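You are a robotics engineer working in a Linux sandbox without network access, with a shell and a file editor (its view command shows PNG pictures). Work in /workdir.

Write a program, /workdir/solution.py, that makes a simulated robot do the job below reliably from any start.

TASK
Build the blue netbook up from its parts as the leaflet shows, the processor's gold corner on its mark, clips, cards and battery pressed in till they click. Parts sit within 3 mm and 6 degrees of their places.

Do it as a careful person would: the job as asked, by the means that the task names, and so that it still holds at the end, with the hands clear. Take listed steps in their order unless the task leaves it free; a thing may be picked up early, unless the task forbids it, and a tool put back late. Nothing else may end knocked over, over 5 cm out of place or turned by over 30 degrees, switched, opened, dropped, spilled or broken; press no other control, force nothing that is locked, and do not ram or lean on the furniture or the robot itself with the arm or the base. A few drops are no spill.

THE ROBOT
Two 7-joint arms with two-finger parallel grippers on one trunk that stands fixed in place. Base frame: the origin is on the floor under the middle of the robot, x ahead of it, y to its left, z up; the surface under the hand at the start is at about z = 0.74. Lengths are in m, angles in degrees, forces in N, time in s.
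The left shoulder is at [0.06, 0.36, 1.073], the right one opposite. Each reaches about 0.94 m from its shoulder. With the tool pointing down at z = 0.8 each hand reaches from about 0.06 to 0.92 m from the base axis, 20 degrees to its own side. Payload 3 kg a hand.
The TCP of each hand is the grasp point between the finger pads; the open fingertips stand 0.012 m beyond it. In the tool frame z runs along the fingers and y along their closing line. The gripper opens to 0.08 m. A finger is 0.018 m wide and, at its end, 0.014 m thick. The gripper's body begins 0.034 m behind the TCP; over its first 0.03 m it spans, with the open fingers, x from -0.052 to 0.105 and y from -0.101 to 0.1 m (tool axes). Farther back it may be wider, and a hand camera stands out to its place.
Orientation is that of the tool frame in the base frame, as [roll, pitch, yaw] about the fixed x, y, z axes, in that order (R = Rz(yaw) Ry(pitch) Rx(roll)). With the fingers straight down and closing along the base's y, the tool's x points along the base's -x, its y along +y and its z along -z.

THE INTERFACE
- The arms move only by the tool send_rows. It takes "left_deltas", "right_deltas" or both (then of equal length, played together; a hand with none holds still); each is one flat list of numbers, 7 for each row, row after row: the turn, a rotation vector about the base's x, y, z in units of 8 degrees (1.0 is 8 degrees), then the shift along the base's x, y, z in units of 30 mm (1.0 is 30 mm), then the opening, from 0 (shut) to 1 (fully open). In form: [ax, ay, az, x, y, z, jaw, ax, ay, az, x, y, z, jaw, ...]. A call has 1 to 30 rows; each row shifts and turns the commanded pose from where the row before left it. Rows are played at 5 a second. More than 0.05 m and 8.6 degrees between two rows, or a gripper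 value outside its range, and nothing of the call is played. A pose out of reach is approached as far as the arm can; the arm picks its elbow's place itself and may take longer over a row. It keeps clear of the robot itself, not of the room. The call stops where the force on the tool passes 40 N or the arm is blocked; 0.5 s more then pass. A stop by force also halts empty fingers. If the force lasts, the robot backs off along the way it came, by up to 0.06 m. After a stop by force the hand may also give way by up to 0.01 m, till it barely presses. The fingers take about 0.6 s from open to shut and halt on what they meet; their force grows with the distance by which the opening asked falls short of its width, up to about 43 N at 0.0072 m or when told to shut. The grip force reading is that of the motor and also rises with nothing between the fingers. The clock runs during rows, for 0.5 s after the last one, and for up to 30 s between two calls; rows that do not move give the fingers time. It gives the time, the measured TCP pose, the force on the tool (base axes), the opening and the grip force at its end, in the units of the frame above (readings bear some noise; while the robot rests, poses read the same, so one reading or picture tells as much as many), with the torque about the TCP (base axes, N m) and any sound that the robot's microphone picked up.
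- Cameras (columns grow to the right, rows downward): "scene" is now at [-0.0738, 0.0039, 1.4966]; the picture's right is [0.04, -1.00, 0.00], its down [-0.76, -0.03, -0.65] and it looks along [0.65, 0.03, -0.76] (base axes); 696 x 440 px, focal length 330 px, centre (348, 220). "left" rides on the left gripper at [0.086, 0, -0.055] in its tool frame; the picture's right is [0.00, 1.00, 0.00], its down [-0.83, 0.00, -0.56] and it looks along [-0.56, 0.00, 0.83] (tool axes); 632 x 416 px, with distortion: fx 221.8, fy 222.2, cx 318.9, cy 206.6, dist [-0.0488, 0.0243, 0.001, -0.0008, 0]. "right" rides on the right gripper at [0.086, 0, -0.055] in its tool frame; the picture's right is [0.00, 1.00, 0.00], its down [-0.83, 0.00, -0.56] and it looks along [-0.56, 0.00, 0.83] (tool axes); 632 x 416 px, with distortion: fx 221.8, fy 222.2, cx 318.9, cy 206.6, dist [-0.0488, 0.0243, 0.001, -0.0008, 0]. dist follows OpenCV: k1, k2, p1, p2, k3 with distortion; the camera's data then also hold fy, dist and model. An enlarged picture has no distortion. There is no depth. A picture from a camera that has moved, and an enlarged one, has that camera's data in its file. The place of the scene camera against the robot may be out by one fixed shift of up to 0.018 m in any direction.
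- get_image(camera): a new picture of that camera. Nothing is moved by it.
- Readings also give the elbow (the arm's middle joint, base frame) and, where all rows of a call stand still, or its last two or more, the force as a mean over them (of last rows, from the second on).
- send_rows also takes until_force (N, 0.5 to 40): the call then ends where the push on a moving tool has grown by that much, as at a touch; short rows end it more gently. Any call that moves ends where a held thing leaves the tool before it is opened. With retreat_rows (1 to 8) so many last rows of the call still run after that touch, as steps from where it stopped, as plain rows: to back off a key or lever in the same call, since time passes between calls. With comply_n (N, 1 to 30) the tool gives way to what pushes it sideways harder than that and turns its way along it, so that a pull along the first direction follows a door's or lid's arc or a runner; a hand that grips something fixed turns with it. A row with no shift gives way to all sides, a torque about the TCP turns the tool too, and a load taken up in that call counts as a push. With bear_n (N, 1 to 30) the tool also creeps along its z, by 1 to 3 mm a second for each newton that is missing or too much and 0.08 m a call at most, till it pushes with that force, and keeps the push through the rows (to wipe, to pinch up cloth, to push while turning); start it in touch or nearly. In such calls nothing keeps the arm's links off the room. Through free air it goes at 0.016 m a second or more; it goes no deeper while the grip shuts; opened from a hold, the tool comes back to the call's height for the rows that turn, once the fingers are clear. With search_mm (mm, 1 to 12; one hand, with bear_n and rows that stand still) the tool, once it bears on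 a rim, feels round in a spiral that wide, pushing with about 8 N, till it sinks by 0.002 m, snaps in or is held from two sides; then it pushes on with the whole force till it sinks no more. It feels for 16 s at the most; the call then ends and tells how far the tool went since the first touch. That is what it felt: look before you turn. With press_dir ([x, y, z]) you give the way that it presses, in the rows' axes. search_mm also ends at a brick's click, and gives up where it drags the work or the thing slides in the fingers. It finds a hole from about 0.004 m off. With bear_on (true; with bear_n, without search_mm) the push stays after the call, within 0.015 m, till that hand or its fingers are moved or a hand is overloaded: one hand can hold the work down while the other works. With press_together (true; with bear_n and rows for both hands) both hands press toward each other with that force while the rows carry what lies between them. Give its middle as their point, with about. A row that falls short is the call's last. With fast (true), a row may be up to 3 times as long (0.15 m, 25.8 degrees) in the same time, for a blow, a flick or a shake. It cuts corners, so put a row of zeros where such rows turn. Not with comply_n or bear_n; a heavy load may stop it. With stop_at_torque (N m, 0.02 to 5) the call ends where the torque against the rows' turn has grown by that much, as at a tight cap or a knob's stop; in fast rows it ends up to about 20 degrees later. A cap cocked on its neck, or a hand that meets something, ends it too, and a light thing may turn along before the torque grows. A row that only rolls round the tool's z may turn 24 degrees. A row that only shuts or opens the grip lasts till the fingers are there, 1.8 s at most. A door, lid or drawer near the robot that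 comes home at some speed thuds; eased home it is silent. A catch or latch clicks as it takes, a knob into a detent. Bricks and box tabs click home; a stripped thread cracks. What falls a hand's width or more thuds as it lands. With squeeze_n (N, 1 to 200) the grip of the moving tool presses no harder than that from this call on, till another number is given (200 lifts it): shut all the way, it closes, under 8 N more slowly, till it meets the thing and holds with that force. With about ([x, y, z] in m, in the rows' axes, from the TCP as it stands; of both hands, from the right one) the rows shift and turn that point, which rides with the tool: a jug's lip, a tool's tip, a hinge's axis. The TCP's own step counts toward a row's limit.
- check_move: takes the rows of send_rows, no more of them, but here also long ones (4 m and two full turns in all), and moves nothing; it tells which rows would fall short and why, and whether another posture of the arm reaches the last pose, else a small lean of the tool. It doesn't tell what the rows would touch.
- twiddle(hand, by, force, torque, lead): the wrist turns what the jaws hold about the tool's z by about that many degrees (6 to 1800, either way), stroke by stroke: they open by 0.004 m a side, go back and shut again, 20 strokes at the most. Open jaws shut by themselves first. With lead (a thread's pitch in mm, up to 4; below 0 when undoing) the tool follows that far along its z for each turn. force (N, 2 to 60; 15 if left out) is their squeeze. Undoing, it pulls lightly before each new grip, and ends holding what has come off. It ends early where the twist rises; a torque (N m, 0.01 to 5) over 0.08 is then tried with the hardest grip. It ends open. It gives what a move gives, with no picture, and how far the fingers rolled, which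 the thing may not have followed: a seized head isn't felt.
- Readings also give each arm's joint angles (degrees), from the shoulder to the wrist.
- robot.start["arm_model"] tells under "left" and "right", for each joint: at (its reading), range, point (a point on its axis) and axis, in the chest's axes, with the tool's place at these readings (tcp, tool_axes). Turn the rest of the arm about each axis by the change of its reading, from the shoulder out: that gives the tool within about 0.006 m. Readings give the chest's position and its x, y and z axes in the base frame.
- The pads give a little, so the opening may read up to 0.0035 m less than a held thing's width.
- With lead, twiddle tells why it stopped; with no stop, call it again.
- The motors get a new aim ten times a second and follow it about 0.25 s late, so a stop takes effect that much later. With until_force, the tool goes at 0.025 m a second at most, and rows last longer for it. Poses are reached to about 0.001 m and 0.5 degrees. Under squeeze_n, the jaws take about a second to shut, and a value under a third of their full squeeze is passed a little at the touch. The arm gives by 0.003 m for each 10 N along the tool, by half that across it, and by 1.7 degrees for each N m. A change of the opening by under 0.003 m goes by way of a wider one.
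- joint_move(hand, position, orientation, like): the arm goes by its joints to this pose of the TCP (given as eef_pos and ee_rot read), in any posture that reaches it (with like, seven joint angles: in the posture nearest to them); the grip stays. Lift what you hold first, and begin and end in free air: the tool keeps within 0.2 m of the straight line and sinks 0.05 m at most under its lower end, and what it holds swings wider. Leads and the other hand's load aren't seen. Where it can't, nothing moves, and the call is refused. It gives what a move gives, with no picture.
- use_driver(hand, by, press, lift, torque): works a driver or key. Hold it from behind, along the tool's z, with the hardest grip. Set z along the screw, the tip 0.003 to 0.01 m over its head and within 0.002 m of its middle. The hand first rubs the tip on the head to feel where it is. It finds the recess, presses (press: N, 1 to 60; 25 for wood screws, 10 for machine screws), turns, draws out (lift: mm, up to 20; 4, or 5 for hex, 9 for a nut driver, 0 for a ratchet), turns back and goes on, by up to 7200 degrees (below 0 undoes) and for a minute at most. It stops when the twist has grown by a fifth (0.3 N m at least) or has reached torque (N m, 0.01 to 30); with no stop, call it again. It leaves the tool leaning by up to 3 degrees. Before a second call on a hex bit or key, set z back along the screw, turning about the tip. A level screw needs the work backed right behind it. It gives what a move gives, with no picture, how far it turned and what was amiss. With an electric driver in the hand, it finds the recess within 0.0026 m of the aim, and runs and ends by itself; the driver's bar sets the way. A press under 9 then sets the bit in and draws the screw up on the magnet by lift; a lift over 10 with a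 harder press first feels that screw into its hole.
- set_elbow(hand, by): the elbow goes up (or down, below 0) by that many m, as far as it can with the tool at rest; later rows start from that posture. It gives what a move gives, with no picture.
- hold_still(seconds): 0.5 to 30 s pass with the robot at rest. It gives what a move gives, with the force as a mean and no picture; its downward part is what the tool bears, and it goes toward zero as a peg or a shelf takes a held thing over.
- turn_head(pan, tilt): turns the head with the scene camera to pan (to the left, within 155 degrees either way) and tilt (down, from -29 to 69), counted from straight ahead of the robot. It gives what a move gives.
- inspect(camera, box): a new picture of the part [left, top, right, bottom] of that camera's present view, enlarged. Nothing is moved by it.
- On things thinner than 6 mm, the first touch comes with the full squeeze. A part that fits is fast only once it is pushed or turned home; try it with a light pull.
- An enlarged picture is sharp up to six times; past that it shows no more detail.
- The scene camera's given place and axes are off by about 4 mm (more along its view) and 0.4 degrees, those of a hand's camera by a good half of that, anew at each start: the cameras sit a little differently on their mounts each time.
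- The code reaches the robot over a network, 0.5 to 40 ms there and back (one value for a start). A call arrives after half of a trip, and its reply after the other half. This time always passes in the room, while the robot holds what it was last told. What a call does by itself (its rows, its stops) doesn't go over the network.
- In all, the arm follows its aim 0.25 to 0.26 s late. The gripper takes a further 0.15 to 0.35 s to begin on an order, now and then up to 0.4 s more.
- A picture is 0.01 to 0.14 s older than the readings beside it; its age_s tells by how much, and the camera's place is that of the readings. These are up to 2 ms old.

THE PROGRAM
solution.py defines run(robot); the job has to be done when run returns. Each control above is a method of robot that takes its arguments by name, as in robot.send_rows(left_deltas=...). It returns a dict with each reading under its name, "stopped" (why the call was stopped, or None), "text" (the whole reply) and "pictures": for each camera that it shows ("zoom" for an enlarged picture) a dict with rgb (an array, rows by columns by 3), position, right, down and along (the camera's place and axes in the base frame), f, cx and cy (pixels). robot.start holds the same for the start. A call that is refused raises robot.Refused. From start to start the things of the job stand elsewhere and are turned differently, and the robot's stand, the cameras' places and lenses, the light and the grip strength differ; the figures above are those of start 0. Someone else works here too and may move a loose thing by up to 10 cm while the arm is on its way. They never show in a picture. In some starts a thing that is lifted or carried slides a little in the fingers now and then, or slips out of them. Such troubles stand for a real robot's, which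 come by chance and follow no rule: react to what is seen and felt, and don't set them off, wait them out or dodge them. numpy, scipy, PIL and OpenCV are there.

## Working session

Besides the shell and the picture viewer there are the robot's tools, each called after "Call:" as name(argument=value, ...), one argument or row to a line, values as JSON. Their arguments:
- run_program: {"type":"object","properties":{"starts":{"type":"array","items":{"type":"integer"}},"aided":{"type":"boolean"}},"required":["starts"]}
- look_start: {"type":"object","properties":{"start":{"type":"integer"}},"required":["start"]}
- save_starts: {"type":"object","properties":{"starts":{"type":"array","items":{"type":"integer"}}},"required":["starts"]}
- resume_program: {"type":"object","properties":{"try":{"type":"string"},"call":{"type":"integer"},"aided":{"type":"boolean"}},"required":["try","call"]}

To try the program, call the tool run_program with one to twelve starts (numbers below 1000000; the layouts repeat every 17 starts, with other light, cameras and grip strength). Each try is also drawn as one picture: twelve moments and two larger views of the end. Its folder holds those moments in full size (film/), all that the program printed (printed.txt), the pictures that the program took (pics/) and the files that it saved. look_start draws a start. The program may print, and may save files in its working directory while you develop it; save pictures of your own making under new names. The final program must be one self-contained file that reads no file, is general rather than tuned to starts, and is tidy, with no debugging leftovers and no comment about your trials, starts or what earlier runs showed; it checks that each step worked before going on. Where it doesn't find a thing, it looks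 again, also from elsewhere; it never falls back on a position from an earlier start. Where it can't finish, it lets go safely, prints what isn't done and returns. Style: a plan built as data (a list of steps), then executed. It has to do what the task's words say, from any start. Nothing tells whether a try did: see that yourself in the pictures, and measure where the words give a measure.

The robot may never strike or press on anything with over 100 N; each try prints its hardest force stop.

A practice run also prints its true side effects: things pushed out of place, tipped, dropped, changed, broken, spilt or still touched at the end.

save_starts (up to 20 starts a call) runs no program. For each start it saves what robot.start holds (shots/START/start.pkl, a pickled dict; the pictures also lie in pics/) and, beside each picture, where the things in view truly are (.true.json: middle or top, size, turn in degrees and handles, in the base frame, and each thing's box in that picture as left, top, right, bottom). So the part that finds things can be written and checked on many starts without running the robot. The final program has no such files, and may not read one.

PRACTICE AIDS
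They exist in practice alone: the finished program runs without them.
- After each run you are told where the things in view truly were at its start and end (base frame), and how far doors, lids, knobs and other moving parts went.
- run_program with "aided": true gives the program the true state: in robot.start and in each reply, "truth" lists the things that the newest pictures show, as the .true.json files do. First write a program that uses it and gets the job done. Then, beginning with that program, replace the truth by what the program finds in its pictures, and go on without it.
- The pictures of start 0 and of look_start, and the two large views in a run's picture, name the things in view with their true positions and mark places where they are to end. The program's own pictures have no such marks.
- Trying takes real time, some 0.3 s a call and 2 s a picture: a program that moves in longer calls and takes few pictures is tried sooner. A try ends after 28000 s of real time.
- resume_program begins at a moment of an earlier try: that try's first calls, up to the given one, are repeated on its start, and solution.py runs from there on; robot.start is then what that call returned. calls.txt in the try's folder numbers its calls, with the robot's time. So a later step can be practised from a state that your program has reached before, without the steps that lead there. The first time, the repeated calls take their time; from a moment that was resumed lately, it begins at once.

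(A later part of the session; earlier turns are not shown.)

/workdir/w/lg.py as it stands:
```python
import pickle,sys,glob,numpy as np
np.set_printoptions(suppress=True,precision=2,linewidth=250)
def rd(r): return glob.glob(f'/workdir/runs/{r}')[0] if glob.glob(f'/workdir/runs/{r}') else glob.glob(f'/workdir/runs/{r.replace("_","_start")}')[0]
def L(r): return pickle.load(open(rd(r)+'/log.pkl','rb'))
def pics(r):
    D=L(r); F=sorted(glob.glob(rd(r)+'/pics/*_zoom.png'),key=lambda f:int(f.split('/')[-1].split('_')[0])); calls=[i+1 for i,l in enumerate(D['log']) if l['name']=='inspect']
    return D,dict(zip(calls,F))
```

```bash
cd /workdir && cat src/d_plan.py src/e_bench.py
```

```text
# ---------------------------------------------------------------- the job

@dataclass(frozen=True)
class Kind:
    """What is known of a sort of part.

    grips: where the fingertips go (x, y, z), the yaw of their closing line from the part's y, and the width there.
    top: where to press on it. rest: how high it is laid out.
    twins: in how many turns it looks much the same. turns: in how many it fits.
    """
    grips: tuple = ()
    top: tuple = ()
    rest: float = 0
    twins: int = 2
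    turns: int = 1


ROUND = 24
KINDS = {
    'chassis': Kind(),
    'main board': Kind(((0, 0, 7.4, 90, 55.6), (0, 0, -1, 0, 56)), (0, 0, 5.4), rest=11),
    'processor': Kind(((0, 0, 1.2, 0, 30), (0, 0, 1.2, 90, 30)), (0, 0, 3.4), rest=11, twins=4),
    'fan': Kind(((0, 2, 4, 90, 52), (0, -4.2, 5, 90, 52), (0, 0, 4, 0, 50)), (0, 0, 10), twins=8),
    'heat sink': Kind(((0, 68, 1.8, 90, 9), (0, 50, 1.8, 90, 9), (0, 32, 1.8, 90, 9)), (0, 6, 5), rest=6, twins=1),
    'clip': Kind(((0, 0, 1, 0, 12),), (0, 0, 5.6), twins=1, turns=ROUND),
    'memory module': Kind(((0, 0, 0.3, 0, 30), (0, 0, 0.3, 90, 68)), (0, 0, 3.6), rest=11),
    'wireless card': Kind(((0, 0, 0.3, 0, 22), (0, 0, 0.3, 90, 30)), (0, 0, 3.6), rest=11),
    'storage card': Kind(((0, 0, 0.3, 0, 22), (0, 0, 0.3, 90, 42)), (0, 0, 3.6), rest=11),
    'clock cell': Kind(((0, 0, 0.8, 0, 20),), (0, 0, 3.6), rest=11, twins=1, turns=ROUND),
    'USB board': Kind(((-3.5, 0, 3.7, 90, 15.2), (-2, 0, 0.3, 0, 26)), (-2, 0, 6.9), rest=11),
    'speaker': Kind(((0, 0, 4.5, 0, 22), (0, 0, 5, 90, 30)), (0, 0, 10), twins=1, turns=2),
    'battery': Kind(((0, 0, 5, 0, 42), (-25, 0, 5, 0, 42)), (0, 0, 10.4)),
}


@dataclass(frozen=True)
class Step:
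    """One part to put in. seat: its place in its base. rim: how far over that its pins or guides begin."""
    part: str
    base: str
    seat: tuple
    rim: float
    click: bool = False


PLAN = [
    Step('main board', 'chassis', (0, -10, 11.6), 6.4),
    Step('processor', 'main board', (0, 0, 3.6), 1.8),
    Step('fan', 'chassis', (-40, 46.9, 10), 7.8),
    Step('fan', 'chassis', (40, 46.9, 10), 7.8),
    Step('heat sink', 'main board', (0, 0, 7.1), 6.1),
    Step('clip', 'main board', (-26, 0, 8.7), 4.5, click=True),
    Step('clip', 'main board', (26, 0, 8.7), 4.5, click=True),
    Step('memory module', 'main board', (-70, 6, 4), 2.6, click=True),
    Step('memory module', 'main board', (70, 6, 4), 2.6, click=True),
    Step('wireless card', 'chassis', (101, 35, 20), 2.6, click=True),
    Step('storage card', 'chassis', (101, 66, 20), 2.6, click=True),
    Step('clock cell', 'chassis', (-102, 34, 18), 2.2),
    Step('USB board', 'chassis', (-103, 64, 17), 6.2),
    Step('speaker', 'chassis', (-105, -66, 10), 7.8),
    Step('speaker', 'chassis', (105, -66, 10), 7.8),
    Step('battery', 'chassis', (0, -64, 10), 4.5, click=True),
]


# ---------------------------------------------------------------- the bench

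FIXED = 0.02
STANDPOINTS = ((0, 0), (40, 110), (-30, -120), (-70, 30))


@dataclass(eq=False)
class Thing:
    """A part or the chassis.

    merit: how well it showed when it was found. astray: its place is only a guess.
    failed: how often each grip on it has come to nothing.
    """
    name: str
    pose: np.ndarray
    built_in: bool = False
    merit: float = 0
    astray: bool = False
    failed: Counter = field(default_factory=Counter)

    @property
    def shape(self):
        return SHAPES[self.name]

    @property
    def middle(self):
        return apply(self.pose, self.shape.middle)

    def corners(self, margin=0):
        low, high = self.shape.low - [margin, margin, 0], self.shape.high + [margin, margin, 0]
        return apply(self.pose, list(product(*zip(low, high))))

    def near(self, point, margin):
        """The corners of as much of it as lies near a point."""
        local, centre = apply(inv(self.pose), self.corners(margin)), apply(inv(self.pose), point)
        return apply(self.pose, np.clip(local, centre - 75, centre + 75))

    def covers(self, points, margin=0):
        local = apply(inv(self.pose), points)[..., :2]
        return ((local > self.shape.low[:2] - margin) & (local < self.shape.high[:2] + margin)).all(-1)


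def doubt(name, shift, rise, tilt, yaw):
    """The spread of a part's pose; a round part's yaw is of no account."""
    return np.array([shift, shift, rise, tilt, tilt, FIXED if KINDS[name].turns == ROUND else yaw])


def recognise(name, shape, pose, views, spread, others=()):
    """Fit a part in each of the turns in which it looks much the same, and keep the best."""
    about, twins = at(*shape.middle), KINDS[name].twins
    fits = [fit(shape, pose @ about @ at(yaw=360 * k / twins) @ inv(about), views, spread, others)
            for k in range(twins)]
    return max(fits, key=itemgetter(1))


def detect(name, shape, views, centre, half, count, backdrop=()):
    """The likeliest finds of a sort of part, the best first. With a backdrop, it may lie anyhow on that."""
    kind, scale = KINDS[name], float(np.clip(shape.radius / 18, 1.5, 5))
    yaws = [0] if kind.turns == ROUND else np.arange(0, 360 / kind.turns, 12 if shape.radius < 50 else 5)
    spread = doubt(name, scale + 1, 1, FIXED, 5 if shape.radius < 50 else 2.5)
    if name in ('main board', 'heat sink'):
        spread[2:5] = 4, 4, 2
    if backdrop:
        spread = doubt(name, scale + 2, 7, min(12, 500 / shape.radius), spread[5])
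    for view in views:
        view.backdrop = backdrop
    found = []
    for rest in (0, 11, 22) if backdrop else (kind.rest,):
        for pose, score in candidates(shape, views, TABLE + rest, centre, half, scale, yaws, count):
            middle = apply(pose, shape.middle)
            showing = [view for view in views if view.holds(view.project(middle))]
            showing.sort(key=lambda view: view.pixel_size(middle) + 0.003 * norm(view.project(middle) - [316, 207]))
            if showing:
                pose, share = recognise(name, shape, pose, showing[:2], spread)
                if backdrop and share > 0.25:
                    pose, share = max((pose, share), fit(shape, pose, showing[:2], spread), key=itemgetter(1))
                if share > 0.4:
                    found.append(Thing(name, pose, merit=score + share))
    return sorted(found, key=attrgetter('merit'), reverse=True)


class Bench:
    """What lies on the table, and how to get about over it and look at it.

    cloud: points on whatever else stands there. marks: the places that aren't bare.
    hull: the room that a hand is given in free air; it grows if the hand meets something.
    """

    def __init__(self, robot):
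        self.arms = [Arm(robot, 'left'), Arm(robot, 'right')]
        self.active, self.chassis, self.things, self.mistaken = self.arms[0], None, [], []
        self.cloud, self.marks, self.standpoints = np.zeros((0, 3)), np.zeros((0, 3)), cycle(STANDPOINTS)
        self.hull = np.array(HAND_BODY) + [-5, 5, 5, 0]

    def bodies(self, but=None):
        return [(thing.shape, thing.pose) for thing in self.things if thing is not but]

    def obstacles(self, but=None, over=0):
        points = [apply(pose, shape.points) for shape, pose in self.bodies(but)]
        return np.vstack([self.cloud[self.cloud[:, 2] > TABLE + over], *points])

    def park(self, arm):
        if not arm.parked:
            if arm.pose[2, 3] < 920 or arm.pose[0, 3] > 620:
                self.cross(arm, at(520, 260 * arm.sign, 930))
            arm.swing(at(330, 500 * arm.sign, 990))
            arm.parked = True

    def travel(self, arm, goal):
        """Bring a hand to a pose, with the other arm out of its way."""
        self.park(self.arms[arm is self.arms[0]])
        if arm.parked:
            arm.swing(at(520, 260 * arm.sign, 930))
        self.active, arm.parked = arm, False
        self.cross(arm, goal)

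    def cross(self, arm, goal):
        """Go up, across and down to a pose, by the lowest way that is clear."""
        boxes, level = [*self.hull, (-15, 15, max(arm.opening, arm.width) / 2 + 25, -15)], TABLE + 45
        if arm.load:
            low, high = (f(apply(inv(arm.pose), arm.load.corners(8)), 0) for f in (np.min, np.max))
            boxes.append((low[0], high[0], max(-low[1], high[1]), low[2] - 10))
            level += max(0, arm.pose[2, 3] - arm.load.corners()[:, 2].min())
        points, best = self.obstacles(arm.load)[::3], (np.inf, None, None)
        for lift in range(0, 200, 25):
            ends = [raised(pose, max(0, level + lift - pose[2, 3])) for pose in (arm.pose, goal)]
            for stops in (ends, [ends[0], at(-100) @ ends[0], at(-100) @ ends[1], ends[1]]):
                path = [pose for a, b in zip(stops, stops[1:]) for pose in arm.line(a, b, 30 if arm.load else 45)]
                if stops is ends or all(np.isfinite(arm.strain(pose)) for pose in stops[1:-1]):
                    worst = max(0, *(intrusion(pose, boxes, points) for pose in path))
                    if worst + lift / 20 < best[0]:
                        best = worst + lift / 20, ends[0], path
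            if best[0] <= (lift + 25) / 20:
                break
        _, above, path = best
        legs = [arm.line(arm.pose, above, 25)] if above[2, 3] > arm.pose[2, 3] + 2 else []
        legs += [path] + ([arm.line(path[-1], goal, 20)] if path[-1][2, 3] > goal[2, 3] + 2 else [])
        for leg in legs:
            if arm.send(leg):
                self.hull += [-8, 8, 8, 0]
                arm.move(at(-60, 0, 30) @ arm.pose, 15)
                raise Setback('the hand met something on its way')
            arm.square()
            if arm.misses(leg[-1]) and (arm.move(leg[-1], 10) or arm.misses(leg[-1])):
                raise Setback("the hand doesn't get there")

    def arm_for(self, thing):
        """The arm to look at a thing with."""
        busy = self.active.load or thing.middle[1] * self.active.sign > -100
        return self.active if busy else self.arms[self.active is self.arms[0]]

    def hides(self, eye, point):
        """Whether something tall stands between an eye and a point."""
        line, tall = np.linspace(point, eye, 30), self.cloud[self.cloud[:, 2] > point[2] + 25]
        return ((norm(tall[:, None, :2] - line[:, :2], axis=2) < 8) & (tall[:, 2:] > line[:, 2])).any(1).sum() > 3

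    def standpoints_round(self, arm, point, distance, slant):
        """Two poses from which the camera sees a point from either side."""
        points, here = self.obstacles(arm.load), np.clip(arm.roll(arm.pose) - 45 * arm.sign, -60, 60)
        angles = (55, slant, 0), (35, 35, 0), (35, 35, -20), (22, 45, -30)
        for choosy, farther, centre, (yaw, lean, pitch) in product(
                (True, False), (1, 1.25, 1.6), (here, 0, 60, -60, 120, -120), angles):
            poses = [arm.facing(point, distance * farther, centre + side * yaw, lean, pitch) for side in (-1, 1)]
            if all(np.isfinite(arm.strain(pose)) and intrusion(pose, self.hull, points) < -10
                   and not (choosy and self.hides((pose @ arm.camera)[:3, 3], point)) for pose in poses):
                return sorted(poses, key=lambda pose: abs(arm.roll(pose) - arm.roll(arm.pose)))
        raise Setback('there is no good view of the part')

    def overlook(self, arm, shift):
        """Pictures of one side of the table: pairs of whole ones, and enlarged ones."""
        pairs, details = [], []
        arm.opening = 0
        for x, pitch in ((450, 14), (640, 3)):
            self.travel(arm, arm.stance((x + shift[0], (230 + shift[1]) * arm.sign, 1100), 0, pitch))
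            first = arm.picture()
            details += [arm.picture(box=(left, 40, left + 320, 250)) for left in (20, 296)]
            arm.move(at(35, -35 * arm.sign) @ arm.pose)
            pairs.append((first, arm.picture()))
        return pairs, details

    def skyline(self, arm):
        """The upper parts of the tall things at the back of one side of the table."""
        self.travel(arm, arm.stance((540, 280 * arm.sign, 1100), 0, -45))
        first = arm.picture()
        arm.move(at(0, -50 * arm.sign) @ arm.pose)
        points = relief(first, arm.picture(), (1150, 280 * arm.sign, 900), (-1, 0, 0))
        return points[points[:, 2] > TABLE + 70]

    def tune(self, arm, pairs, details):
        """Take the table's colour for the camera's white balance, and the chassis for how it is mounted."""
        grid = np.stack(np.meshgrid(np.arange(330, 800, 10), np.arange(-400, 400, 10), [TABLE]), -1)[:, :, 0]
        pixels = pairs[0][0].project(grid)
        balance = GROUND / np.median(pairs[0][0].sample(pixels)[pairs[0][0].holds(pixels)], 0)
        arm.gain, views = arm.gain * balance, [*details, *pairs[0], *pairs[1]]
        for view in views:
            view.rgb *= balance
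        found = detect('chassis', SHAPES['chassis'], details, (600, 0), (260, 300), 4)
        if not found:
            raise Setback("the chassis isn't seen")
        chassis, shots = found[0], [pair[0] for pair in pairs]
        for yaw, distance, slant, pitch in ((60, 240, 22, 0), (-30, 260, 25, 20), (-120, 240, 22, 0), (0, 150, 38, 0)):
            self.travel(arm, arm.facing(chassis.middle, distance, yaw * arm.sign, slant, pitch))
            shots.append(arm.picture(chassis.corners(5)))
        arm.mount, chassis.pose, miss = calibrate(shots, raised(chassis.pose, TABLE - chassis.pose[2, 3]))
        note('tuned', arm.side, miss, six(arm.mount), six(chassis.pose))
        if miss > 1:
            raise Setback("the camera couldn't be set against the chassis")
        for view in views:
            view.pose = view.given @ arm.mount
        return Thing('chassis', chassis.pose, built_in=True)

    def survey(self, lost=None):
        """Find the loose parts and what else stands on the table, each time from other standpoints.

        lost: a sort of part that may lie anyhow, and on anything.
        """
        if self.chassis:
            self.find_chassis()
        pairs, views, cloud, shift, chassis = [], [], [], next(self.standpoints), self.chassis
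        for arm in self.arms:
            wide, details = self.overlook(arm, shift)
            chassis = self.chassis or self.tune(arm, wide, details)
            cloud += [self.skyline(arm), *(relief(a, b, (*a.pose[:2, 3] + [250, 0], TABLE), (0, 0, 1)) for a, b in wide)]
            pairs, views = pairs + wide, views + details
        found = [thing for thing in self.things if not thing.built_in]
        self.chassis, self.things = chassis, [thing for thing in self.things if thing.built_in] or [chassis]
        wanted = Counter(step.part for step in PLAN) - Counter(thing.name for thing in self.things)
        for name, count in wanted.items():
            found += detect(name, SHAPES[name], views, (640, 0), (330, 540), count + 3,
                            self.bodies() if name == lost else ())
        for thing in sorted(found, key=lambda thing: 0.6 * self.among(thing, self.mistaken) - thing.merit):
            if wanted[thing.name] and not self.among(thing, self.things):
                wanted[thing.name] -= 1
                self.things.append(thing)
                note('  seen', thing.name, thing.merit, six(thing.pose).round())
        cloud, marks = np.vstack(cloud), clutter([view for pair in pairs for view in pair])
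        cloud = cloud[cloud[:, 2] > TABLE + 18]
        for thing in self.things:
            cloud = cloud[~thing.covers(cloud, 10) | (cloud[:, 2] > TABLE + 60)]
            marks = marks if KINDS[thing.name].rest else marks[~thing.covers(marks, 14)]
        cells, counts = np.unique(np.rint(cloud / 5), axis=0, return_counts=True)
        self.cloud, self.marks = cells[counts > 2] * 5, marks

    @staticmethod
    def among(thing, others):
        """Whether a find is one of those things over again."""
        return any(norm((thing.middle - other.middle)[:2]) < (12 if other.name == thing.name else 8)
                   and (other.name == thing.name or not other.built_in) for other in others)

    def seek(self, thing, shape):
        """Look round the place where a thing was. Returns its pose, or None."""
        arm, views, centre = self.arm_for(thing), [], thing.middle
        for pose in self.standpoints_round(arm, centre, 270 + shape.radius / 2, 16):
            self.travel(arm, pose)
            views.append(arm.picture(centre + np.array(list(product((-1, 1), (-1, 1), [0]))) * (110 + shape.radius)))
        others = [other for other in self.things if other is not thing]
        for found in detect(thing.name, shape, views, centre[:2], (135, 135), 3,
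                            () if thing is self.chassis else self.bodies(thing)):
            note('  seek', thing.name, found.merit, six(found.pose).round())
            if not self.among(found, others):
                return found.pose
        return None

    def shift_chassis(self, pose):
        shift = pose @ inv(self.chassis.pose)
        for thing in self.things:
            if thing.built_in:
                thing.pose = shift @ thing.pose

    def find_chassis(self):
        """Find the chassis anew, with what is in it by now."""
        inside = [(inv(self.chassis.pose) @ thing.pose, thing.shape) for thing in self.things if thing.built_in]
        pose = self.seek(self.chassis, Shape([(apply(place, top), apply(place, bottom), colour)
                                              for place, shape in inside for top, bottom, colour in shape.solids]))
        if pose is None:
            raise Setback("the chassis isn't seen")
        self.shift_chassis(at(*pose[:2, 3], TABLE, yaw_of(pose)))

    def follow(self, base, views):
        """Bring the place of the chassis up to date, and then that of a base in it. Returns whether it is seen."""
        before = base.pose
        pose, share = fit(self.chassis.shape, self.chassis.pose, views, doubt('chassis', 2.5, FIXED, FIXED, 0.8),
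                          self.bodies(self.chassis))
        if share > 0.45:
            self.shift_chassis(pose)
            if base is not self.chassis:
                base.pose = fit(base.shape, base.pose, views, doubt(base.name, 0.3, FIXED, FIXED, 0.15),
                                self.bodies(base))[0]
        note('  follow', share, six(inv(before) @ base.pose)[[0, 1, 5]])
        return share > 0.45

    def examine(self, thing, base):
        """Measure a part from two sides, and look round if it isn't where it was. Returns the views."""
        for _ in range(3):
            pose = self.seek(thing, thing.shape) if thing.astray else thing.pose
            if pose is None:
                break
            thing.pose, thing.astray = pose, False
            arm, views, wide = self.arm_for(thing), [], []
            inside = self.chassis.covers(thing.middle)
            for pose in self.standpoints_round(arm, thing.middle, 150 + 0.7 * thing.shape.radius, 26):
                self.travel(arm, pose)
                views.append(arm.picture(thing.corners(15)))
                wide += [arm.picture(self.chassis.corners())] if inside else []
            if inside and not self.follow(base, views + wide):
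                before = self.chassis.pose
                self.find_chassis()
                thing.pose = self.chassis.pose @ inv(before) @ thing.pose
                continue
            spread = doubt(thing.name, 2.5, 2, min(5, 200 / thing.shape.radius), min(4, 200 / thing.shape.radius))
            pose, share = recognise(thing.name, thing.shape, thing.pose, views, spread, self.bodies(thing))
            note(' examine', thing.name, arm.side, share, six(pose) - [0, 0, TABLE, 0, 0, 0], tilt_of(pose))
            if share > 0.5:
                thing.pose = pose
                return views
            thing.astray = True
        self.things.remove(thing)
        self.mistaken.append(thing)
        raise Setback(f"the {thing.name} isn't where it was")
```

```bash
cd /workdir && cat src/f_ways.py src/g_build.py src/z_debug.py w/inject.py
```

```text
# ---------------------------------------------------------------- choosing a way

@dataclass
class Hold:
    """How an arm takes hold of a part.

    hand: the hand's pose on the part. lift: how much higher than that the fingers have to stay.
    """
    cost: float
    arm: Arm
    grip: tuple
    hand: np.ndarray
    lift: float


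@dataclass
class Move:
    """A part's way to a goal: the holds at its beginning and at its end."""
    pick: Hold
    place: Hold

    @property
    def cost(self):
        return self.pick.cost + self.place.cost


def leaning(pitch):
    """A hand that leans about its closing line, with its lowest edge where its tips would be."""
    if not pitch:
        return np.eye(4)
    return rigid((0, 0, 0.9), turn([0, pitch, 0])) @ at(0.9 / np.sin(np.radians(pitch)) - 9 * np.sign(pitch))


def best_move(picks, places):
    return min((Move(picks[key], places[key]) for key in picks if key in places), key=attrgetter('cost'), default=None)


class Planner(Bench):
    """Finds the holds and ways that the arms can manage among the things on the table."""

    def judge(self, thing, pose):
        """A function that tells, for a hand near that pose, its strain and how far its fingers are in the way."""
        wide, close = (points[norm(points[:, :2] - pose[:2, 3], axis=1) < reach] for points, reach in
                       ((self.obstacles(thing), 230), (self.obstacles(thing, 35), 130)))
        wide = np.unique(np.ceil(wide / [6, 6, 3]) - [0.5, 0.5, 0], axis=0) * [6, 6, 3]

        def rate(arm, hand, opening):
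            strain = arm.strain(hand)
            squeeze = intrusion(hand, HAND_BODY, wide) if np.isfinite(strain) else np.inf
            if squeeze > 4:
                return np.inf, np.inf
            return (strain + max(0, squeeze + 2) + (tilt_of(hand) / 16) ** 2,
                    max(0, intrusion(hand, finger_boxes(opening), close)))

        return rate

    def holds(self, thing, pose, grips, turns, gap, leeway):
        """The holds that can be reached on a part at a pose; of those that differ by a turn of the part, the best."""
        rate, holds = self.judge(thing, pose), {}
        spins = [at(yaw=360 * k / turns) for k in range(turns)]
        for (rank, grip), pitch, flip in product(enumerate(grips), (0, 8, -8, 15, -15, 22, -22, 30, -30, 37, -37),
                                                 (0, 180) if turns == 1 else (0,)):
            hand = at(*grip[:3], grip[3] + flip) @ leaning(pitch)
            for arm, spin in product(self.arms, spins):
                strain, lift = rate(arm, pose @ spin @ hand, grip[4] + gap)
                cost = strain + lift + (rank + abs(pitch) / 20) / 2 + 0.4 * arm.parked
                key = arm, rank, pitch, flip
                if lift <= leeway(grip) and (key not in holds or cost < holds[key].cost):
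                    holds[key] = Hold(cost, arm, grip, spin @ hand, lift)
        return holds

    def picks(self, thing, pose):
        kind = KINDS[thing.name]
        holds = self.holds(thing, pose, kind.grips, kind.turns, 8, lambda grip: max(0.3, kind.top[2] - grip[2] - 2.5))
        for hold in holds.values():
            hold.cost += 2 * thing.failed[hold.grip] + 2 * thing.failed[hold.grip, hold.arm]
        return holds

    def places(self, thing, pose):
        kind = KINDS[thing.name]
        return self.holds(thing, pose, kind.grips, kind.turns, 2.6, lambda grip: 7.5)

    def touch(self, thing, goal):
        """The best way to keep the shut fingertips on a part from where it is to a goal, at its middle if possible."""
        rate, (x, y, _) = self.judge(thing, goal), (thing.shape.high - thing.shape.low) * 0.36
        for offsets in ([(0, 0)], [(x, 0), (-x, 0), (0, y), (0, -y)]):
            holds = []
            for point in (at(*offset) @ at(*KINDS[thing.name].top) for offset in offsets):
                for hold in self.holds(thing, thing.pose @ point, [(0, 0, 0, 0, 0)], ROUND, 0, lambda grip: 1).values():
                    hold.hand = point @ hold.hand
                    hold.cost += sum(rate(hold.arm, goal @ hold.hand, 0))
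                    holds += [hold] if np.isfinite(hold.cost) else []
            if holds:
                return min(holds, key=attrgetter('cost'))
        return None

    def spots(self, thing, near):
        """Poses at which a part could lie on bare table, the nearest to a point first."""
        others = [other for other in self.things if other is not thing]
        points = np.vstack([self.marks, self.obstacles(thing)[::3]])
        shape, taken = thing.shape, []
        for x, y in sorted(product(range(370, 760, 20), range(-400, 401, 20)), key=lambda p: norm(p - near[:2])):
            if any(norm(np.subtract(p, (x, y))) < 50 for p in taken) or any(o.covers((x, y, 0), 20) for o in others):
                continue
            for yaw in [0] if KINDS[thing.name].turns == ROUND else range(0, 360, 30):
                pose = at(x, y, TABLE - shape.low[2], yaw) @ at(*-shape.middle[:2])
                if not Thing(thing.name, pose).covers(points, 24).any():
                    taken.append((x, y))
                    yield pose

    def relay(self, thing, picks, places, near):
        """A move to a spot on the table from where the part can go on, as (cost of both, move, spot)."""
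        best = np.inf, None, None
        for count, spot in enumerate(islice(self.spots(thing, near), 100)):
            first = best_move(picks, self.places(thing, spot))
            second = first and best_move(self.picks(thing, spot), places)
            if second and first.cost + second.cost < best[0]:
                best = first.cost + second.cost, first, spot
            if best[1] and count > 20:
                break
        return best

    def drag(self, thing):
        """Where to slide a part so that it can be gripped there, as (touch, goal), or None."""
        points = self.obstacles(thing, 35)
        points = np.vstack([self.marks[:0 if thing.pose[2, 3] > TABLE + 5 else None],
                            points[points[:, 2] > thing.corners()[:, 2].min() + 1]])
        points, options = points[~thing.covers(points, 14)], []
        for heading in range(0, 360, 30):
            way = [at(*turn([0, 0, heading])[:, 0] * distance) @ thing.pose for distance in range(20, 180, 20)]
            way = list(takewhile(lambda pose: not Thing(thing.name, pose).covers(points, 3).any(), way))
            for count, (nearly, goal) in enumerate(zip(way, way[1:])):
                if self.picks(thing, nearly):
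                    cost = min((hold.cost for hold in self.picks(thing, goal).values()), default=np.inf)
                    options.append((cost + count / 2, goal))
                    if cost < 1:
                        break
        for _, goal in sorted(options, key=lambda option: option[0])[:8]:
            hold = self.touch(thing, goal)
            if hold:
                return hold, goal
        return None

    def hindrance(self, thing):
        """A loose part without which the thing could be gripped or slid, or None."""
        loose = [other for other in self.things if other is not thing and not other.built_in]
        for other in sorted(loose, key=lambda other: norm(other.corners()[:, :2] - thing.middle[:2], axis=1).min())[:3]:
            self.things.remove(other)
            helps = self.picks(thing, thing.pose) or self.drag(thing)
            self.things.append(other)
            if helps:
                return other
        return None


# ---------------------------------------------------------------- building

TRIES = 12
FEELERS = ((0, 0.25), (0, 2), (1.3, 0.25), (-1.3, 0.25), (0, 0.25))


def nearest_seat(thing, seat):
    """The seat, in that turn of it which the part fits and is closest to."""
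    yaw, turns = yaw_of(inv(seat) @ thing.pose), KINDS[thing.name].turns
    return seat @ at(yaw=yaw if turns == ROUND else round(yaw * turns / 360) * 360 / turns)


class Builder(Planner):
    """Takes the parts and puts them in."""

    def take(self, thing, hold, views):
        """Grip a part and lift it."""
        arm, width, others = hold.arm, hold.grip[4], self.bodies(thing)
        arm.opening = width + 8
        self.travel(arm, raised(thing.pose @ hold.hand, 30))
        close = arm.picture(thing.near(arm.pose[:3, 3], 8))
        thing.pose = fit(thing.shape, thing.pose, [*views, close], doubt(thing.name, 1, 1, 1, 1), others)[0]
        note(' three', six(thing.pose) - [0, 0, TABLE, 0, 0, 0])
        for level in (TABLE, TABLE + 11):
            if np.abs(thing.corners()[::2, 2] - level).max() < 1.8:
                thing.pose = at(*thing.pose[:2, 3], level, yaw_of(thing.pose))
        before = thing.pose
        thing.pose, share = fit(thing.shape, thing.pose, [close], doubt(thing.name, 0.8, FIXED, FIXED, 0.5), others)
        note(' close', share, six(inv(before) @ thing.pose)[[0, 1, 5]], thing.pose[2, 3] - TABLE)
        if share < 0.35:
            raise Setback(f'the {thing.name} has moved')
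        grasp = thing.pose @ hold.hand
        arm.move(raised(grasp, hold.lift + 9), 10)
        arm.settle(raised(grasp, hold.lift + 9))
        for _ in range(2):
            touched = arm.pose[2, 3] > grasp[2, 3] + 0.7 and arm.lower(arm.pose[2, 3] - grasp[2, 3])
            if touched:
                break
        if arm.pose[2, 3] < grasp[2, 3] + hold.lift + 3.5:
            arm.jaws(0, squeeze_n=20)
        note(' grip', touched, arm.width - width, six(inv(grasp) @ arm.pose), arm.force)
        if not -3.5 < arm.width - width < 1.5:
            thing.failed.update([hold.grip, (hold.grip, arm)])
            arm.release(max(arm.width + 4, width + 8))
            raise Setback(f"the {thing.name} wasn't gripped")
        miss = inv(arm.pose) @ grasp
        arm.held = twist([miss[0, 3], 0, miss[2, 3], 0, turn_of(miss[:3, :3])[1], 0]) @ inv(hold.hand)
        arm.load, arm.girth, hold.lift = thing, arm.width, max(0, -miss[2, 3])
        arm.lift(15)

    def aim(self, arm, base, gripped, slide):
        """Measure where the base is, and how the part sits in the fingers. slide: how far it may have slid across."""
        thing = arm.load
        views = [arm.picture(self.chassis.corners()), arm.picture(thing.near(arm.pose[:3, 3], 10))]
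        pose = arm.pose @ gripped
        for spread in ((slide, 0.3, 2, 0.4, 4, 0.6), (slide / 2, 0.2, 0.7, 0.3, 1.5, 0.4)):
            spread = np.multiply(spread, doubt(thing.name, 1, 1, 1, 1))
            pose, share = fit(thing.shape, pose, views, spread, self.bodies(thing), levelled(arm.pose))
        note('  in hand', share, six(inv(levelled(arm.pose)) @ pose @ inv(gripped) @ inv(arm.pose) @ levelled(arm.pose)))
        if share > 0.4:
            thing.pose, arm.held = pose, inv(arm.pose) @ pose
        return self.follow(base, views)

    def put(self, move, step, base):
        """Lower the held part into its seat, feeling about if it lands on the rim, and let go."""
        arm, thing, gripped = move.pick.arm, move.pick.arm.load, move.pick.arm.held
        place, drop = at(*step.seat) @ move.place.hand @ inv(move.pick.hand), max(0, move.place.lift - move.pick.lift)
        hover = max(step.rim, drop) + 4

        def goal(height):
            return raised(base.pose @ place @ inv(arm.held), height)

        self.travel(arm, goal(25))
        if not self.aim(arm, base, gripped, 0.25):
            self.find_chassis()
            if not np.isfinite(self.judge(thing, goal(0))(arm, goal(drop), 0)[0]):
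                raise Setback('the seat is out of reach now')
            self.travel(arm, goal(25))
            self.aim(arm, base, gripped, 0.25)
        for offset, slide in FEELERS:
            arm.move(goal(hover), 5)
            if not self.aim(arm, base, gripped, slide):
                raise Setback('the chassis has moved')
            arm.settle(goal(hover) @ at(offset))
            height = hover
            for force in (3, 5, 5):
                arm.lower(height - drop + 2.5, force)
                before, height = height, arm.pose[2, 3] - goal(0)[2, 3]
                note('  lower', drop, six(inv(goal(0)) @ arm.pose), arm.force, arm.clicks)
                if height < drop + 1 or height > before - 0.5:
                    break
            if height < max(step.rim - 1.5, drop + 1.3):
                arm.release()
                thing.pose = base.pose @ place
                return
        thing.failed[move.pick.grip] += 1
        arm.release()

    def set_down(self, arm, spot):
        self.travel(arm, raised(spot @ inv(arm.held), 14))
        arm.lower(18)
        arm.release()

    def push(self, thing, hold, goal, press):
        """Put the shut fingertips on a part, slide it to a goal, and press it down there if asked.

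        Returns how high its top stands over where it would be at the goal.
        """
        arm, clicks = hold.arm, hold.arm.clicks
        arm.opening = 0
        self.travel(arm, raised(thing.pose @ hold.hand, 7))
        arm.settle(raised(thing.pose @ hold.hand, 7))
        arm.lower(12)
        note(' touch', six(inv(goal @ hold.hand) @ arm.pose), arm.force, arm.clicks)
        shift = at(*goal[:2, 3], 0, yaw_of(goal)) @ inv(at(*thing.pose[:2, 3], 0, yaw_of(thing.pose)))
        if arm.clicks == clicks and norm(apply(shift, thing.middle) - thing.middle) > 1.2:
            arm.send([arm.pose] * 5 + arm.line(arm.pose, shift @ arm.pose, 1 if press else 3),
                     bear_n=4, press_dir=[0, 0, -1])
            thing.pose = shift @ thing.pose
            note(' slid', six(inv(goal @ hold.hand) @ arm.pose), arm.force, arm.clicks)
        for _ in range(press):
            if arm.clicks == clicks:
                arm.lower(3, 5)
                note(' press', six(inv(goal @ hold.hand) @ arm.pose), arm.force, arm.clicks)
        height = (arm.pose - goal @ hold.hand)[2, 3] + max(0, arm.force[2]) * 0.3
        arm.lift(30, 10)
        return height

    def transfer(self, thing, move, spot, views):
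        note(' relay', thing.name, move.pick.arm.side, move.cost, move.pick.grip, tilt_of(move.pick.hand), six(spot))
        self.take(thing, move.pick, views)
        self.set_down(move.pick.arm, spot @ move.place.hand @ inv(move.pick.hand))
        thing.failed.clear()

    def free(self, thing):
        """Slide a part that can't be gripped to where it can, or take away what hinders that."""
        slide = self.drag(thing)
        if slide:
            note(' drag', slide[0].arm.side, tilt_of(slide[0].hand), (slide[1] - thing.pose)[:3, 3])
            return self.push(thing, *slide, 0)
        other = self.hindrance(thing)
        if other:
            views, picks = self.examine(other, self.chassis), self.picks(other, other.pose)
            _, move, spot = self.relay(other, picks, picks, np.array([400, other.middle[1] / 2]))
            if move:
                return self.transfer(other, move, spot, views)
        self.survey()
        raise Setback(f"the {thing.name} can't be got at")

    def carry(self, thing, step, base, views):
        """Bring a part to its seat, or else to where that can be done from."""
        picks, places = self.picks(thing, thing.pose), self.places(thing, base.pose @ at(*step.seat))
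        if not places:
            raise Setback(f"the seat of the {thing.name} can't be reached")
        move, first = best_move(picks, places), None
        if picks and (not move or move.cost > min(hold.cost for hold in places.values()) + 6):
            cost, first, spot = self.relay(thing, picks, places, (thing.middle + self.chassis.middle) / 2)
        if first and (not move or cost + 2 < move.cost):
            self.transfer(thing, first, spot, views)
        elif move:
            note(' move', move.pick.arm.side, move.cost, move.pick.grip, tilt_of(move.pick.hand), move.pick.lift, move.place.lift)
            self.take(thing, move.pick, views)
            self.put(move, step, base)
        else:
            self.free(thing)

    def unload(self):
        """Lay what the hand still holds on bare table."""
        arm, thing = self.active, self.active.load
        if thing:
            turns = KINDS[thing.name].turns
            for spot, k in product(islice(self.spots(thing, thing.middle), 60), range(turns)):
                spot = spot @ at(yaw=360 * k / turns)
                if sum(self.judge(thing, spot)(arm, spot @ inv(arm.held), arm.width + 4)) < 7:
                    return self.set_down(arm, spot)
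            arm.lower(arm.pose[2, 3] - TABLE)
            arm.release()

    def advance(self, step, pushes):
        """Look at the step's part and do what it needs next. Returns whether it is in."""
        self.unload()
        if not any(thing.name == step.part and not thing.built_in for thing in self.things):
            self.survey(self.chassis and step.part)
        base = next(thing for thing in self.things if thing.name == step.base)
        loose = [thing for thing in self.things if thing.name == step.part and not thing.built_in]
        if not loose:
            raise Setback(f'no {step.part} is seen')
        thing = min(loose, key=lambda thing: norm(thing.pose[:3, 3] - apply(base.pose, step.seat)))
        views, clicks = self.examine(thing, base), sum(arm.clicks for arm in self.arms)
        seat = nearest_seat(thing, base.pose @ at(*step.seat))
        miss = inv(seat @ at(*KINDS[step.part].top)) @ thing.pose @ at(*KINDS[step.part].top)
        aside, over, askew = norm(miss[:2, 3]), miss[2, 3], norm(turn_of(miss[:3, :3]))
        done = aside < 1.5 and over < 1 and askew < 3 and not step.click
        if aside < 20:
            note(' seat', step.part, six(miss), done)
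        if not done:
            hold = aside < 6 and askew < 15 and pushes[thing] < 2 and self.touch(thing, seat)
            if hold:
                pushes[thing] += 1
                height = self.push(thing, hold, seat, 2 if step.click else 1)
                done = aside < 2 and askew < 5 and height < 1.3
            else:
                pushes[thing] = 0
                self.carry(thing, step, base, views)
            if step.click:
                done = sum(arm.clicks for arm in self.arms) > clicks
        if done:
            thing.pose, thing.built_in = nearest_seat(thing, base.pose @ at(*step.seat)), True
        return done

    def perform(self, step):
        """Go on with a step till it is done. Returns whether it is."""
        pushes = Counter()
        note('STEP', step.part, step.seat)
        for _ in range(TRIES):
            try:
                if self.advance(step, pushes):
                    return True
            except (Setback, self.active.robot.Refused) as setback:
                print(f'{step.part}: {setback}')
                note('SETBACK', setback)
        return False

    def withdraw(self):
        """Let go, and take the hands away."""
        for action in (self.unload, *(partial(self.park, arm) for arm in self.arms)):
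            try:
                action()
            except (Setback, self.active.robot.Refused) as setback:
                print(f'While withdrawing: {setback}')


def run(robot):
    builder = Builder(robot)
    undone = list(dropwhile(builder.perform, PLAN))
    builder.withdraw()
    print('Not put in: ' + ', '.join(step.part for step in undone) if undone else 'All the parts are in.')


# ---------------------------------------------------------------- DEV ONLY
import pickle, time, traceback, sys
np.set_printoptions(suppress=True, precision=2, linewidth=250)
LOG, NOTES, FITS = [], [], []
def six(T): return np.r_[T[:3, 3], turn_of(T[:3, :3])]
def note(*a):
    NOTES.append('%4d %4.0f ' % (len(LOG), next((l['reply']['time_s'] for l in LOG[::-1] if 'time_s' in l['reply']), 0)) + ' '.join('%.2f' % x if isinstance(x, float) else str(x) for x in a))
class Spy:
    def __init__(s, robot): s._r = robot; s.start = robot.start; s.Refused = robot.Refused
    def __getattr__(s, name):
        def call(**k):
            r = getattr(s._r, name)(**k)
            LOG.append(dict(name=name, args=k, reply={a: b for a, b in r.items() if a != 'pictures'}))
            return r
        return call
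_view_init, _fit, _run = View.__init__, fit, run
def _vi(self, picture, given, mount, gain, robot):
    _view_init(self, picture, given, mount, gain, robot); self.call = len(LOG); self.gain = gain
View.__init__ = _vi
def fit(shape, pose, views, spread, others=(), pivot=None):
    r = _fit(shape, pose, views, spread, others, pivot); nm = {id(v): k for k, v in SHAPES.items()}
    FITS.append(dict(call=len(LOG), note=len(NOTES), by=sys._getframe(1).f_code.co_name, name=nm.get(id(shape), 'chassis'), start=pose, pose=r[0], share=r[1], spread=spread, pivot=pivot, others=[(nm.get(id(s)), p) for s, p in others],
                     views=[dict(call=v.call, pose=v.pose, given=v.given, gain=v.gain, robot=[p for _, p in v.robot]) for v in views]))
    return r
def run(robot):
    t0 = time.time()
    try: _run(Spy(robot))
    except Exception: NOTES.append(traceback.format_exc()); print(traceback.format_exc()[-600:])
    finally:
        open('notes.txt', 'w').write('\n'.join(NOTES) + '\n'); pickle.dump(dict(log=LOG, fits=FITS), open('log.pkl', 'wb'))
        print('real %.0f cpu %.0f calls %d' % (time.time() - t0, time.process_time(), len(LOG)))
_advance, T0 = Builder.advance, time.time()
def _adv(self, *a):
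    if time.time() - T0 > 5400: raise RuntimeError('dev time limit')
    return _advance(self, *a)
Builder.advance = _adv
# DEV: let go of a carried part now and then
_rng = np.random.default_rng(int(time.time() * 1000) % 100000); DROP_RATE = 0.3
_send = Arm.send
def _dropping(self, path, **options):
    if self.load and not options and len(path) > 4 and sys._getframe(1).f_code.co_name == 'cross' and norm((path[-1] - self.pose)[:2, 3]) > 60 and _rng.random() < DROP_RATE:
        k = int(len(path) * _rng.uniform(0.3, 1) ** 0.6); load, self.load = self.load, None
        tools = [p @ inv(FINGERTIPS) for p in (self.pose, *path[:k + 1])]
        rows = [[*turn_of(b[:3, :3] @ a[:3, :3].T) / 8, *(b - a)[:3, 3] / 30, 0] for a, b in zip(tools, tools[1:])]
        for r in rows[-3:]: r[6] = min(1, (self.width + 8) / 80)
        for first in range(0, len(rows), 30): self.read(self.robot.send_rows(**{self.side + '_deltas': np.round(rows[first:first + 30], 6).ravel().tolist()}))
        note('INJECT', load.name, self.pose[:3, 3].round()); self.load = load; self.opening = 0
        _send(self, [self.pose]); return _send(self, [self.pose] * 3)
    return _send(self, path, **options)
Arm.send = _dropping
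```

```bash
cd /workdir/w && cat dev.py ov.py st.py ed.py nt.sh; ls ../runs
```

```text
import sys,glob,time
import numpy as np
np.set_printoptions(suppress=True,precision=2,linewidth=200)
for f in sorted(glob.glob('/workdir/src/[a-y]_*.py')): exec(compile(open(f).read(),f,'exec'))
from data import survey,truth,grid,load
NAMES={'chassis':'chassis','main board':'main board','processor':'processor','fan':'fan','heat sink':'heat sink','clip':'clip','memory module':'memory','wireless card':'wireless','storage card':'storage','clock cell':'cell','USB board':'usb','speaker':'speaker','battery':'battery'}
RESTS={'chassis':0,'main board':11,'processor':11,'fan':0,'heat sink':8,'clip':0,'memory module':11,'wireless card':11,'storage card':11,'clock cell':11,'USB board':11,'speaker':0,'battery':0}
def overlay(view,items,others=(),zoom=1,crop=None):
    im=np.clip(view.rgb,0,255).astype(np.uint8)
    im=cv2.resize(im,None,fx=zoom,fy=zoom,interpolation=cv2.INTER_CUBIC); allp=[]
    for shape,pose in items:
        e=Edges(shape,pose,view,others)
        if not len(e.points): continue
        e.measure(pose,2); m=e.misses(pose); px=view.project(apply(pose,e.points)); allp.append(px)
        for p,w,mm in zip(px,e.weights,m):
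            q=((p+.5)*zoom-.5).round().astype(int)
            cv2.circle(im,tuple(map(int,q)),1 if zoom>1.5 else 0,(0,255,0) if w>.5 and abs(mm)<1 else (255,255,0) if w>.5 else (255,0,255),-1)
    if crop and allp:
        p=np.vstack(allp)*zoom; a=np.maximum(p.min(0)-crop,0).astype(int); b=(p.max(0)+crop).astype(int); im=im[a[1]:b[1],a[0]:b[0]]
    return im
def six(T): return np.r_[T[:3,3],turn_of(T[:3,:3])]
NOM=rigid([85.6,0,-54.4],turn([0,-34.25,0])@np.array([[0,-1,0],[1,0,0],[0,0,1.]]))
TIPS=rigid([0,0,12.3],np.diag([-1.,1,-1]))
def gain_of(p):
    v=hv(p); g=np.stack(np.meshgrid(np.arange(330,800,10),np.arange(-400,400,10),[740]),-1).reshape(1,-1,3); px=v.project(g)
    return np.array(GROUND)/np.median(v.sample(px)[v.holds(px)],0)
def hv(p,gain=1,mount=np.eye(4),w=0,eef=True):
    H=p['tool']@TIPS
    return View(p,p['tool']@NOM,mount,gain,[(FINGER,H@at(0,0,0,a)@at(0,w/2)) for a in (0,180)])
def refine(name,obs,solids,minn=25,thr=0.25,reach=4):
    """obs: (view,pose,others). per edge segment: outward and z displacement"""
    shape=SHAPES[name]; seg=[]; spacing=np.clip(shape.radius/35,0.6,2.5); info={}
    for si,(top,bottom,col) in enumerate(solids):
        for li,loop in enumerate((top,bottom) if top[0,2]-bottom[0,2]>0.5 else (top,)):
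            for k,(a,b) in enumerate(zip(loop,np.roll(loop,1,axis=0))):
                n=max(1,round(norm(b-a)/spacing)); o=np.cross(b-a,[0,0,1]); o/=norm(o); o*=np.sign(o@((a+b)/2-loop.mean(0)))
                key=(si,li,int(round(np.degrees(np.arctan2(o[1],o[0]))/90))%4); seg+=[(key,o)]*n; info.setdefault(key,[]).append((a+b)/2)
    tree=cKDTree(np.c_[shape.points,shape.tangents]); rows={}; cols={}
    for view,pose,others in obs:
        e=Edges(shape,pose,view,others)
        if len(e.points)<5: continue
        e.measure(pose,reach); m=-e.misses(pose); P=e.points.copy(); base=e.across(pose)
        idx=cKDTree(shape.points).query(P)[1]; O=np.array([seg[i][1] for i in idx])
        e.points=P+O*.1; jo=(e.across(pose)-base)*10; e.points=P+[0,0,.1]; jz=(e.across(pose)-base)*10; e.points=P
        sc=1/view.pixel_size(apply(pose,shape.middle))
        for i,w,a,b,c in zip(idx,e.weights,jo,jz,m): rows.setdefault(seg[i][0],[]).append((w,a/sc,b/sc,c/sc))
    for key in sorted(rows):
        r=np.array(rows[key]); ok=r[:,0]>.5
        if len(r)<minn: continue
        c=np.mean(info[key],0); tag='%2d %s %s at %s n=%d ok=%.2f'%(key[0],'tb'[key[1]],['+X','+Y','-X','-Y'][key[2]],np.round(c,1),len(r),ok.mean())
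        if ok.sum()<10: print(tag); continue
        A,b=r[ok,1:3],r[ok,3]
        s=least_squares(lambda p:np.r_[A@p-b,p[1]*.04*np.sqrt(len(b))],[0,0],loss='soft_l1',f_scale=.15)
        if np.abs(s.x).max()>thr or ok.mean()<.6: print(tag,'out %.2f up %.2f rms %.2f'%(*s.x,np.median(np.abs(s.fun))))
def colours(name,obs):
    shape=SHAPES[name]; acc={}
    for view,pose,others in obs:
        g=np.stack(np.meshgrid(np.arange(0,632,3.),np.arange(0,415,3.)),-1).reshape(-1,2); B=[(shape,pose),*others,*view.robot]
        cs=[cast(B,view.pose[:3,3],view.rays(g+d))[1] for d in ((0,0),(2,0),(-2,0),(0,2),(0,-2))]
        same=np.all([np.abs(c-cs[0]).sum(1)<1 for c in cs],0); px=view.rgb[g[:,1].astype(int),g[:,0].astype(int)]
        for c in np.unique(cs[0][same],axis=0):
            k=same&(cs[0]==c).all(1)
            if k.sum()>5: acc.setdefault(tuple(c.round().astype(int).tolist()),[]).append(np.median(px[k],0))
    for c,v in acc.items(): print('   colour',c,len(v),np.median(v,0).round(),'+-',np.std(v,0).round())
# ov.py run call[:name] ... : overlays of the last fits made at these calls
from dev import *
from lg import *
def mk(v,F):
    w=View(load(F[v['call']][:-4]),v['given'],inv(v['given'])@v['pose'],v['gain'],[(FINGER if k>=len(v["robot"])-2 else PALM,p) for k,p in enumerate(v["robot"])]); w.call=v['call']; return w
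def getfit(D,F,call,name=None,k=-1):
    fs=[f for f in D['fits'] if f['call']==call and (not name or name in f['name'])]
    f=dict(max(fs,key=lambda f:f['share']) if fs[k]['by'] in('recognise','<listcomp>') else fs[k]); f['views']=[mk(v,F) for v in f['views']]; f['others']=[(SHAPES[n],p) for n,p in f['others']]; f['shape']=SHAPES[f['name']]; return f
if __name__=='__main__':
    ims=[]; r=None
    for a in sys.argv[1:]:
        if '_' in a: r=a; D,F=pics(r); continue
        if a[0]=='p': ims.append(load(F[int(a[1:])][:-4])['rgb']); continue
        c,n,vi=(a.split(':')+['',''])[:3]; f=getfit(D,F,int(c),n)
        for v in ([f['views'][int(vi)]] if vi else f['views']):
            im=overlay(v,[(f['shape'],f['pose'])],f['others']); cv2.putText(im,'%s %d %s %.2f'%(r,v.call,f['name'],f['share']),(5,15),0,.5,(255,255,0),1); ims.append(im)
    grid('a',ims,min(len(ims),2 if len(ims)<=4 else 3))
import sys,re,glob,numpy as np,collections
np.set_printoptions(suppress=True,precision=1,linewidth=200)
S=collections.defaultdict(lambda:collections.defaultdict(list))
def nums(l): return [float(x) for x in re.findall(r'-?\d+\.?\d*(?:e-?\d+)?',l)][2:]
for r in sys.argv[2:]:
  for f in sorted(glob.glob(f'/workdir/runs/{r}_start*/notes.txt')):
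    for l in open(f):
        w=l.split()
        if len(w)<3: continue
        if w[2]=='STEP': part=' '.join(w[3:]).split(' (')[0]
        elif w[2] in sys.argv[1].split(','): S[w[2]][part].append(nums(l))
for k in S:
    print('==',k)
    for p,v in S[k].items():
        v=np.array([x for x in v if len(x)==len(v[0])]); print('%-9s n=%2d'%(p[:9],len(v)),'med',np.median(v,0),'min',v.min(0),'max',v.max(0)) if k not in('examine','follow','close') else print('%-9s'%p[:9],' '.join('%d'%(100*x) for x in np.sort(v[:,0])[:12]),'med %.2f'%np.median(v[:,0]))
def sub(f,a,b,n=1):
    p='/workdir/src/'+f; s=open(p).read(); assert s.count(a)==n,(f,a,s.count(a)); open(p,'w').write(s.replace(a,b))
def between(f,a,b,new):
    p='/workdir/src/'+f; s=open(p).read(); i=s.index(a); j=s.index(b,i) if b else len(s); open(p,'w').write(s[:i]+new+s[j:])
#!/bin/bash
# nt.sh run first last
f=$(ls -d /workdir/runs/${1/_/_start})/notes.txt
awk -v a=$2 -v b=$3 '$1>=a && $1<=b' $f | tr -s ' ' | sed 's/\[ /[/g; s/ \]/]/g' | cut -d' ' -f2,4- | cut -c1-${4:-130}
002_start0
003_start0
004_start0
005_start0
006_start0
007_start0
008_start0
008_start1
008_start2
008_start3
008_start4
008_start5
008_start6
008_start7
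008_start8
009_start10
009_start11
009_start12
009_start13
009_start14
009_start15
009_start16
009_start9
010_start12
010_start9
011_start0
012_start0
012_start10
012_start14
012_start2
012_start3
012_start6
013_start1
014_start2
014_start8
015_start8
016_start1
016_start11
016_start16
016_start4
016_start7
016_start8
```

```bash
cd /workdir/w && grep -n "heat sink\|close" ../runs/016_start16/notes.txt | head -40; python3 st.py examine,close 016
```

```text
15:  72   90   seen heat sink 1.67 [542. 309. 750.  -1.   1. -14.]
23:  84  145  close 0.78 [-0.05 -0.22 -0.07] 11.00
38: 125  209  close 0.84 [ 0.06 -0.02 -0.01] 11.00
56: 177  281  close 0.86 [ 0.15 -0.44  0.03] -0.00
70: 212  338  close 0.96 [ 0.19 -0.29  0.01] -0.00
80: 243  376 STEP heat sink (0, 0, 7.1)
81: 249  389  examine heat sink left 0.69 [541.16 309.82  12.37  -2.28  -0.16 -14.95] 2.28
84: 253  394  close 0.29 [-0.   -1.06  0.1 ] 11.79
85: 253  394 SETBACK the heat sink has moved
86: 260  402  examine heat sink left 0.58 [541.34 309.84  11.76  -2.05  -0.15 -14.44] 2.05
89: 264  408  close 0.33 [ 0.07 -1.19  0.01] 11.62
90: 264  408 SETBACK the heat sink has moved
91: 271  417  examine heat sink left 0.58 [541.33 309.76  11.55  -2.06  -0.16 -14.49] 2.06
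94: 275  423  close 0.33 [ 0.13 -1.24 -0.03] 11.45
95: 275  423 SETBACK the heat sink has moved
96: 282  432  examine heat sink left 0.58 [541.24 309.63  11.5   -1.78  -0.18 -14.4 ] 1.78
99: 287  438  close 0.57 [ 0.02 -0.14 -0.07] 11.49
101: 295  450 SETBACK the heat sink slipped out of the fingers
102: 301  458   seek heat sink 1.64 [465. 136. 786. -23.  -1.  -3.]
104: 310  478  examine heat sink left 0.71 [464.53 135.83  46.33 -22.66  -1.93  -3.1 ] 22.74
107: 314  485  close 0.39 [ 0.07 -1.85  0.01] 46.83
116: 341  518  examine heat sink left 0.74 [430.59  84.27  19.09  -1.51  -0.01   3.47] 1.51
117: 341  518  seat heat sink [ 0.43  0.85  0.21 -1.54  0.02 -0.13] True
122: 354  543  close 0.70 [-0.68 -0.23  0.  ] -0.00
138: 397  603  close 0.81 [-0.34 -0.06  0.  ] -0.00
149: 426  641  close 0.79 [0.44 0.02 0.07] 11.00
181: 508  755  close 0.79 [-0.12 -0.04  0.04] 11.00
198: 550  822  close 0.73 [ 0.17 -0.25  0.06] 11.00
213: 598  906  close 0.72 [ 0.19 -0.3  -0.01] 11.00
228: 648  988  close 0.53 [-0.55 -0.04  0.  ] 11.00
242: 690 1058  close 0.76 [-0.01 -0.14  0.04] 11.00
256: 732 1127  close 0.76 [-0.49  0.02 -0.03] -0.00
263: 755 1168  close 0.78 [-0.24  0.06  0.01] 0.00
278: 792 1219  close 0.77 [0.   0.22 0.  ] 0.00
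292: 835 1273  close 0.72 [1.96 0.05 0.02] 0.00
== examine
main boar 76 77 78 79 80 80 84 85 85 85 86 88 med 0.82
processor 82 84 85 85 86 87 90 90 91 94 95 98 med 0.90
fan       5 74 77 79 81 82 83 83 84 84 85 85 med 0.85
heat sink 57 57 57 57 65 66 67 68 69 70 71 71 med 0.69
clip      76 79 80 81 82 83 85 90 90 91 92 92 med 0.88
memory mo 66 68 72 73 74 74 76 78 79 80 80 83 med 0.85
wireless  70 79 79 85 86 87 89 89 90 91 93 94 med 0.88
storage c 67 69 72 72 73 73 73 78 79 81 88 88 med 0.73
clock cel 57 60 64 66 67 72 81 83 89 97 98 100 med 0.77
USB board 49 53 54 56 56 61 64 68 70 73 76 77 med 0.68
speaker   37 71 71 74 76 77 79 83 84 85 85 85 med 0.86
battery   67 67 71 73 74 77 83 83 84 med 0.74
== close
main boar 78 78 82 82 84 85 med 0.82
processor 78 79 81 84 84 85 89 med 0.84
fan       0 70 76 78 81 82 82 82 82 83 86 86 med 0.82
heat sink 28 33 33 39 48 52 56 66 73 78 med 0.50
clip      70 71 71 75 81 81 84 85 86 89 89 90 med 0.82
memory mo 75 76 78 78 78 78 79 79 80 80 81 82 med 0.79
wireless  73 73 76 76 78 86 med 0.76
storage c 64 66 68 69 71 72 med 0.69
clock cel 42 46 50 53 54 59 med 0.52
USB board 69 73 75 76 76 80 83 86 med 0.76
speaker   69 72 72 76 76 76 76 76 77 78 80 80 med 0.76
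battery   66 67 70 72 72 73 med 0.71
```

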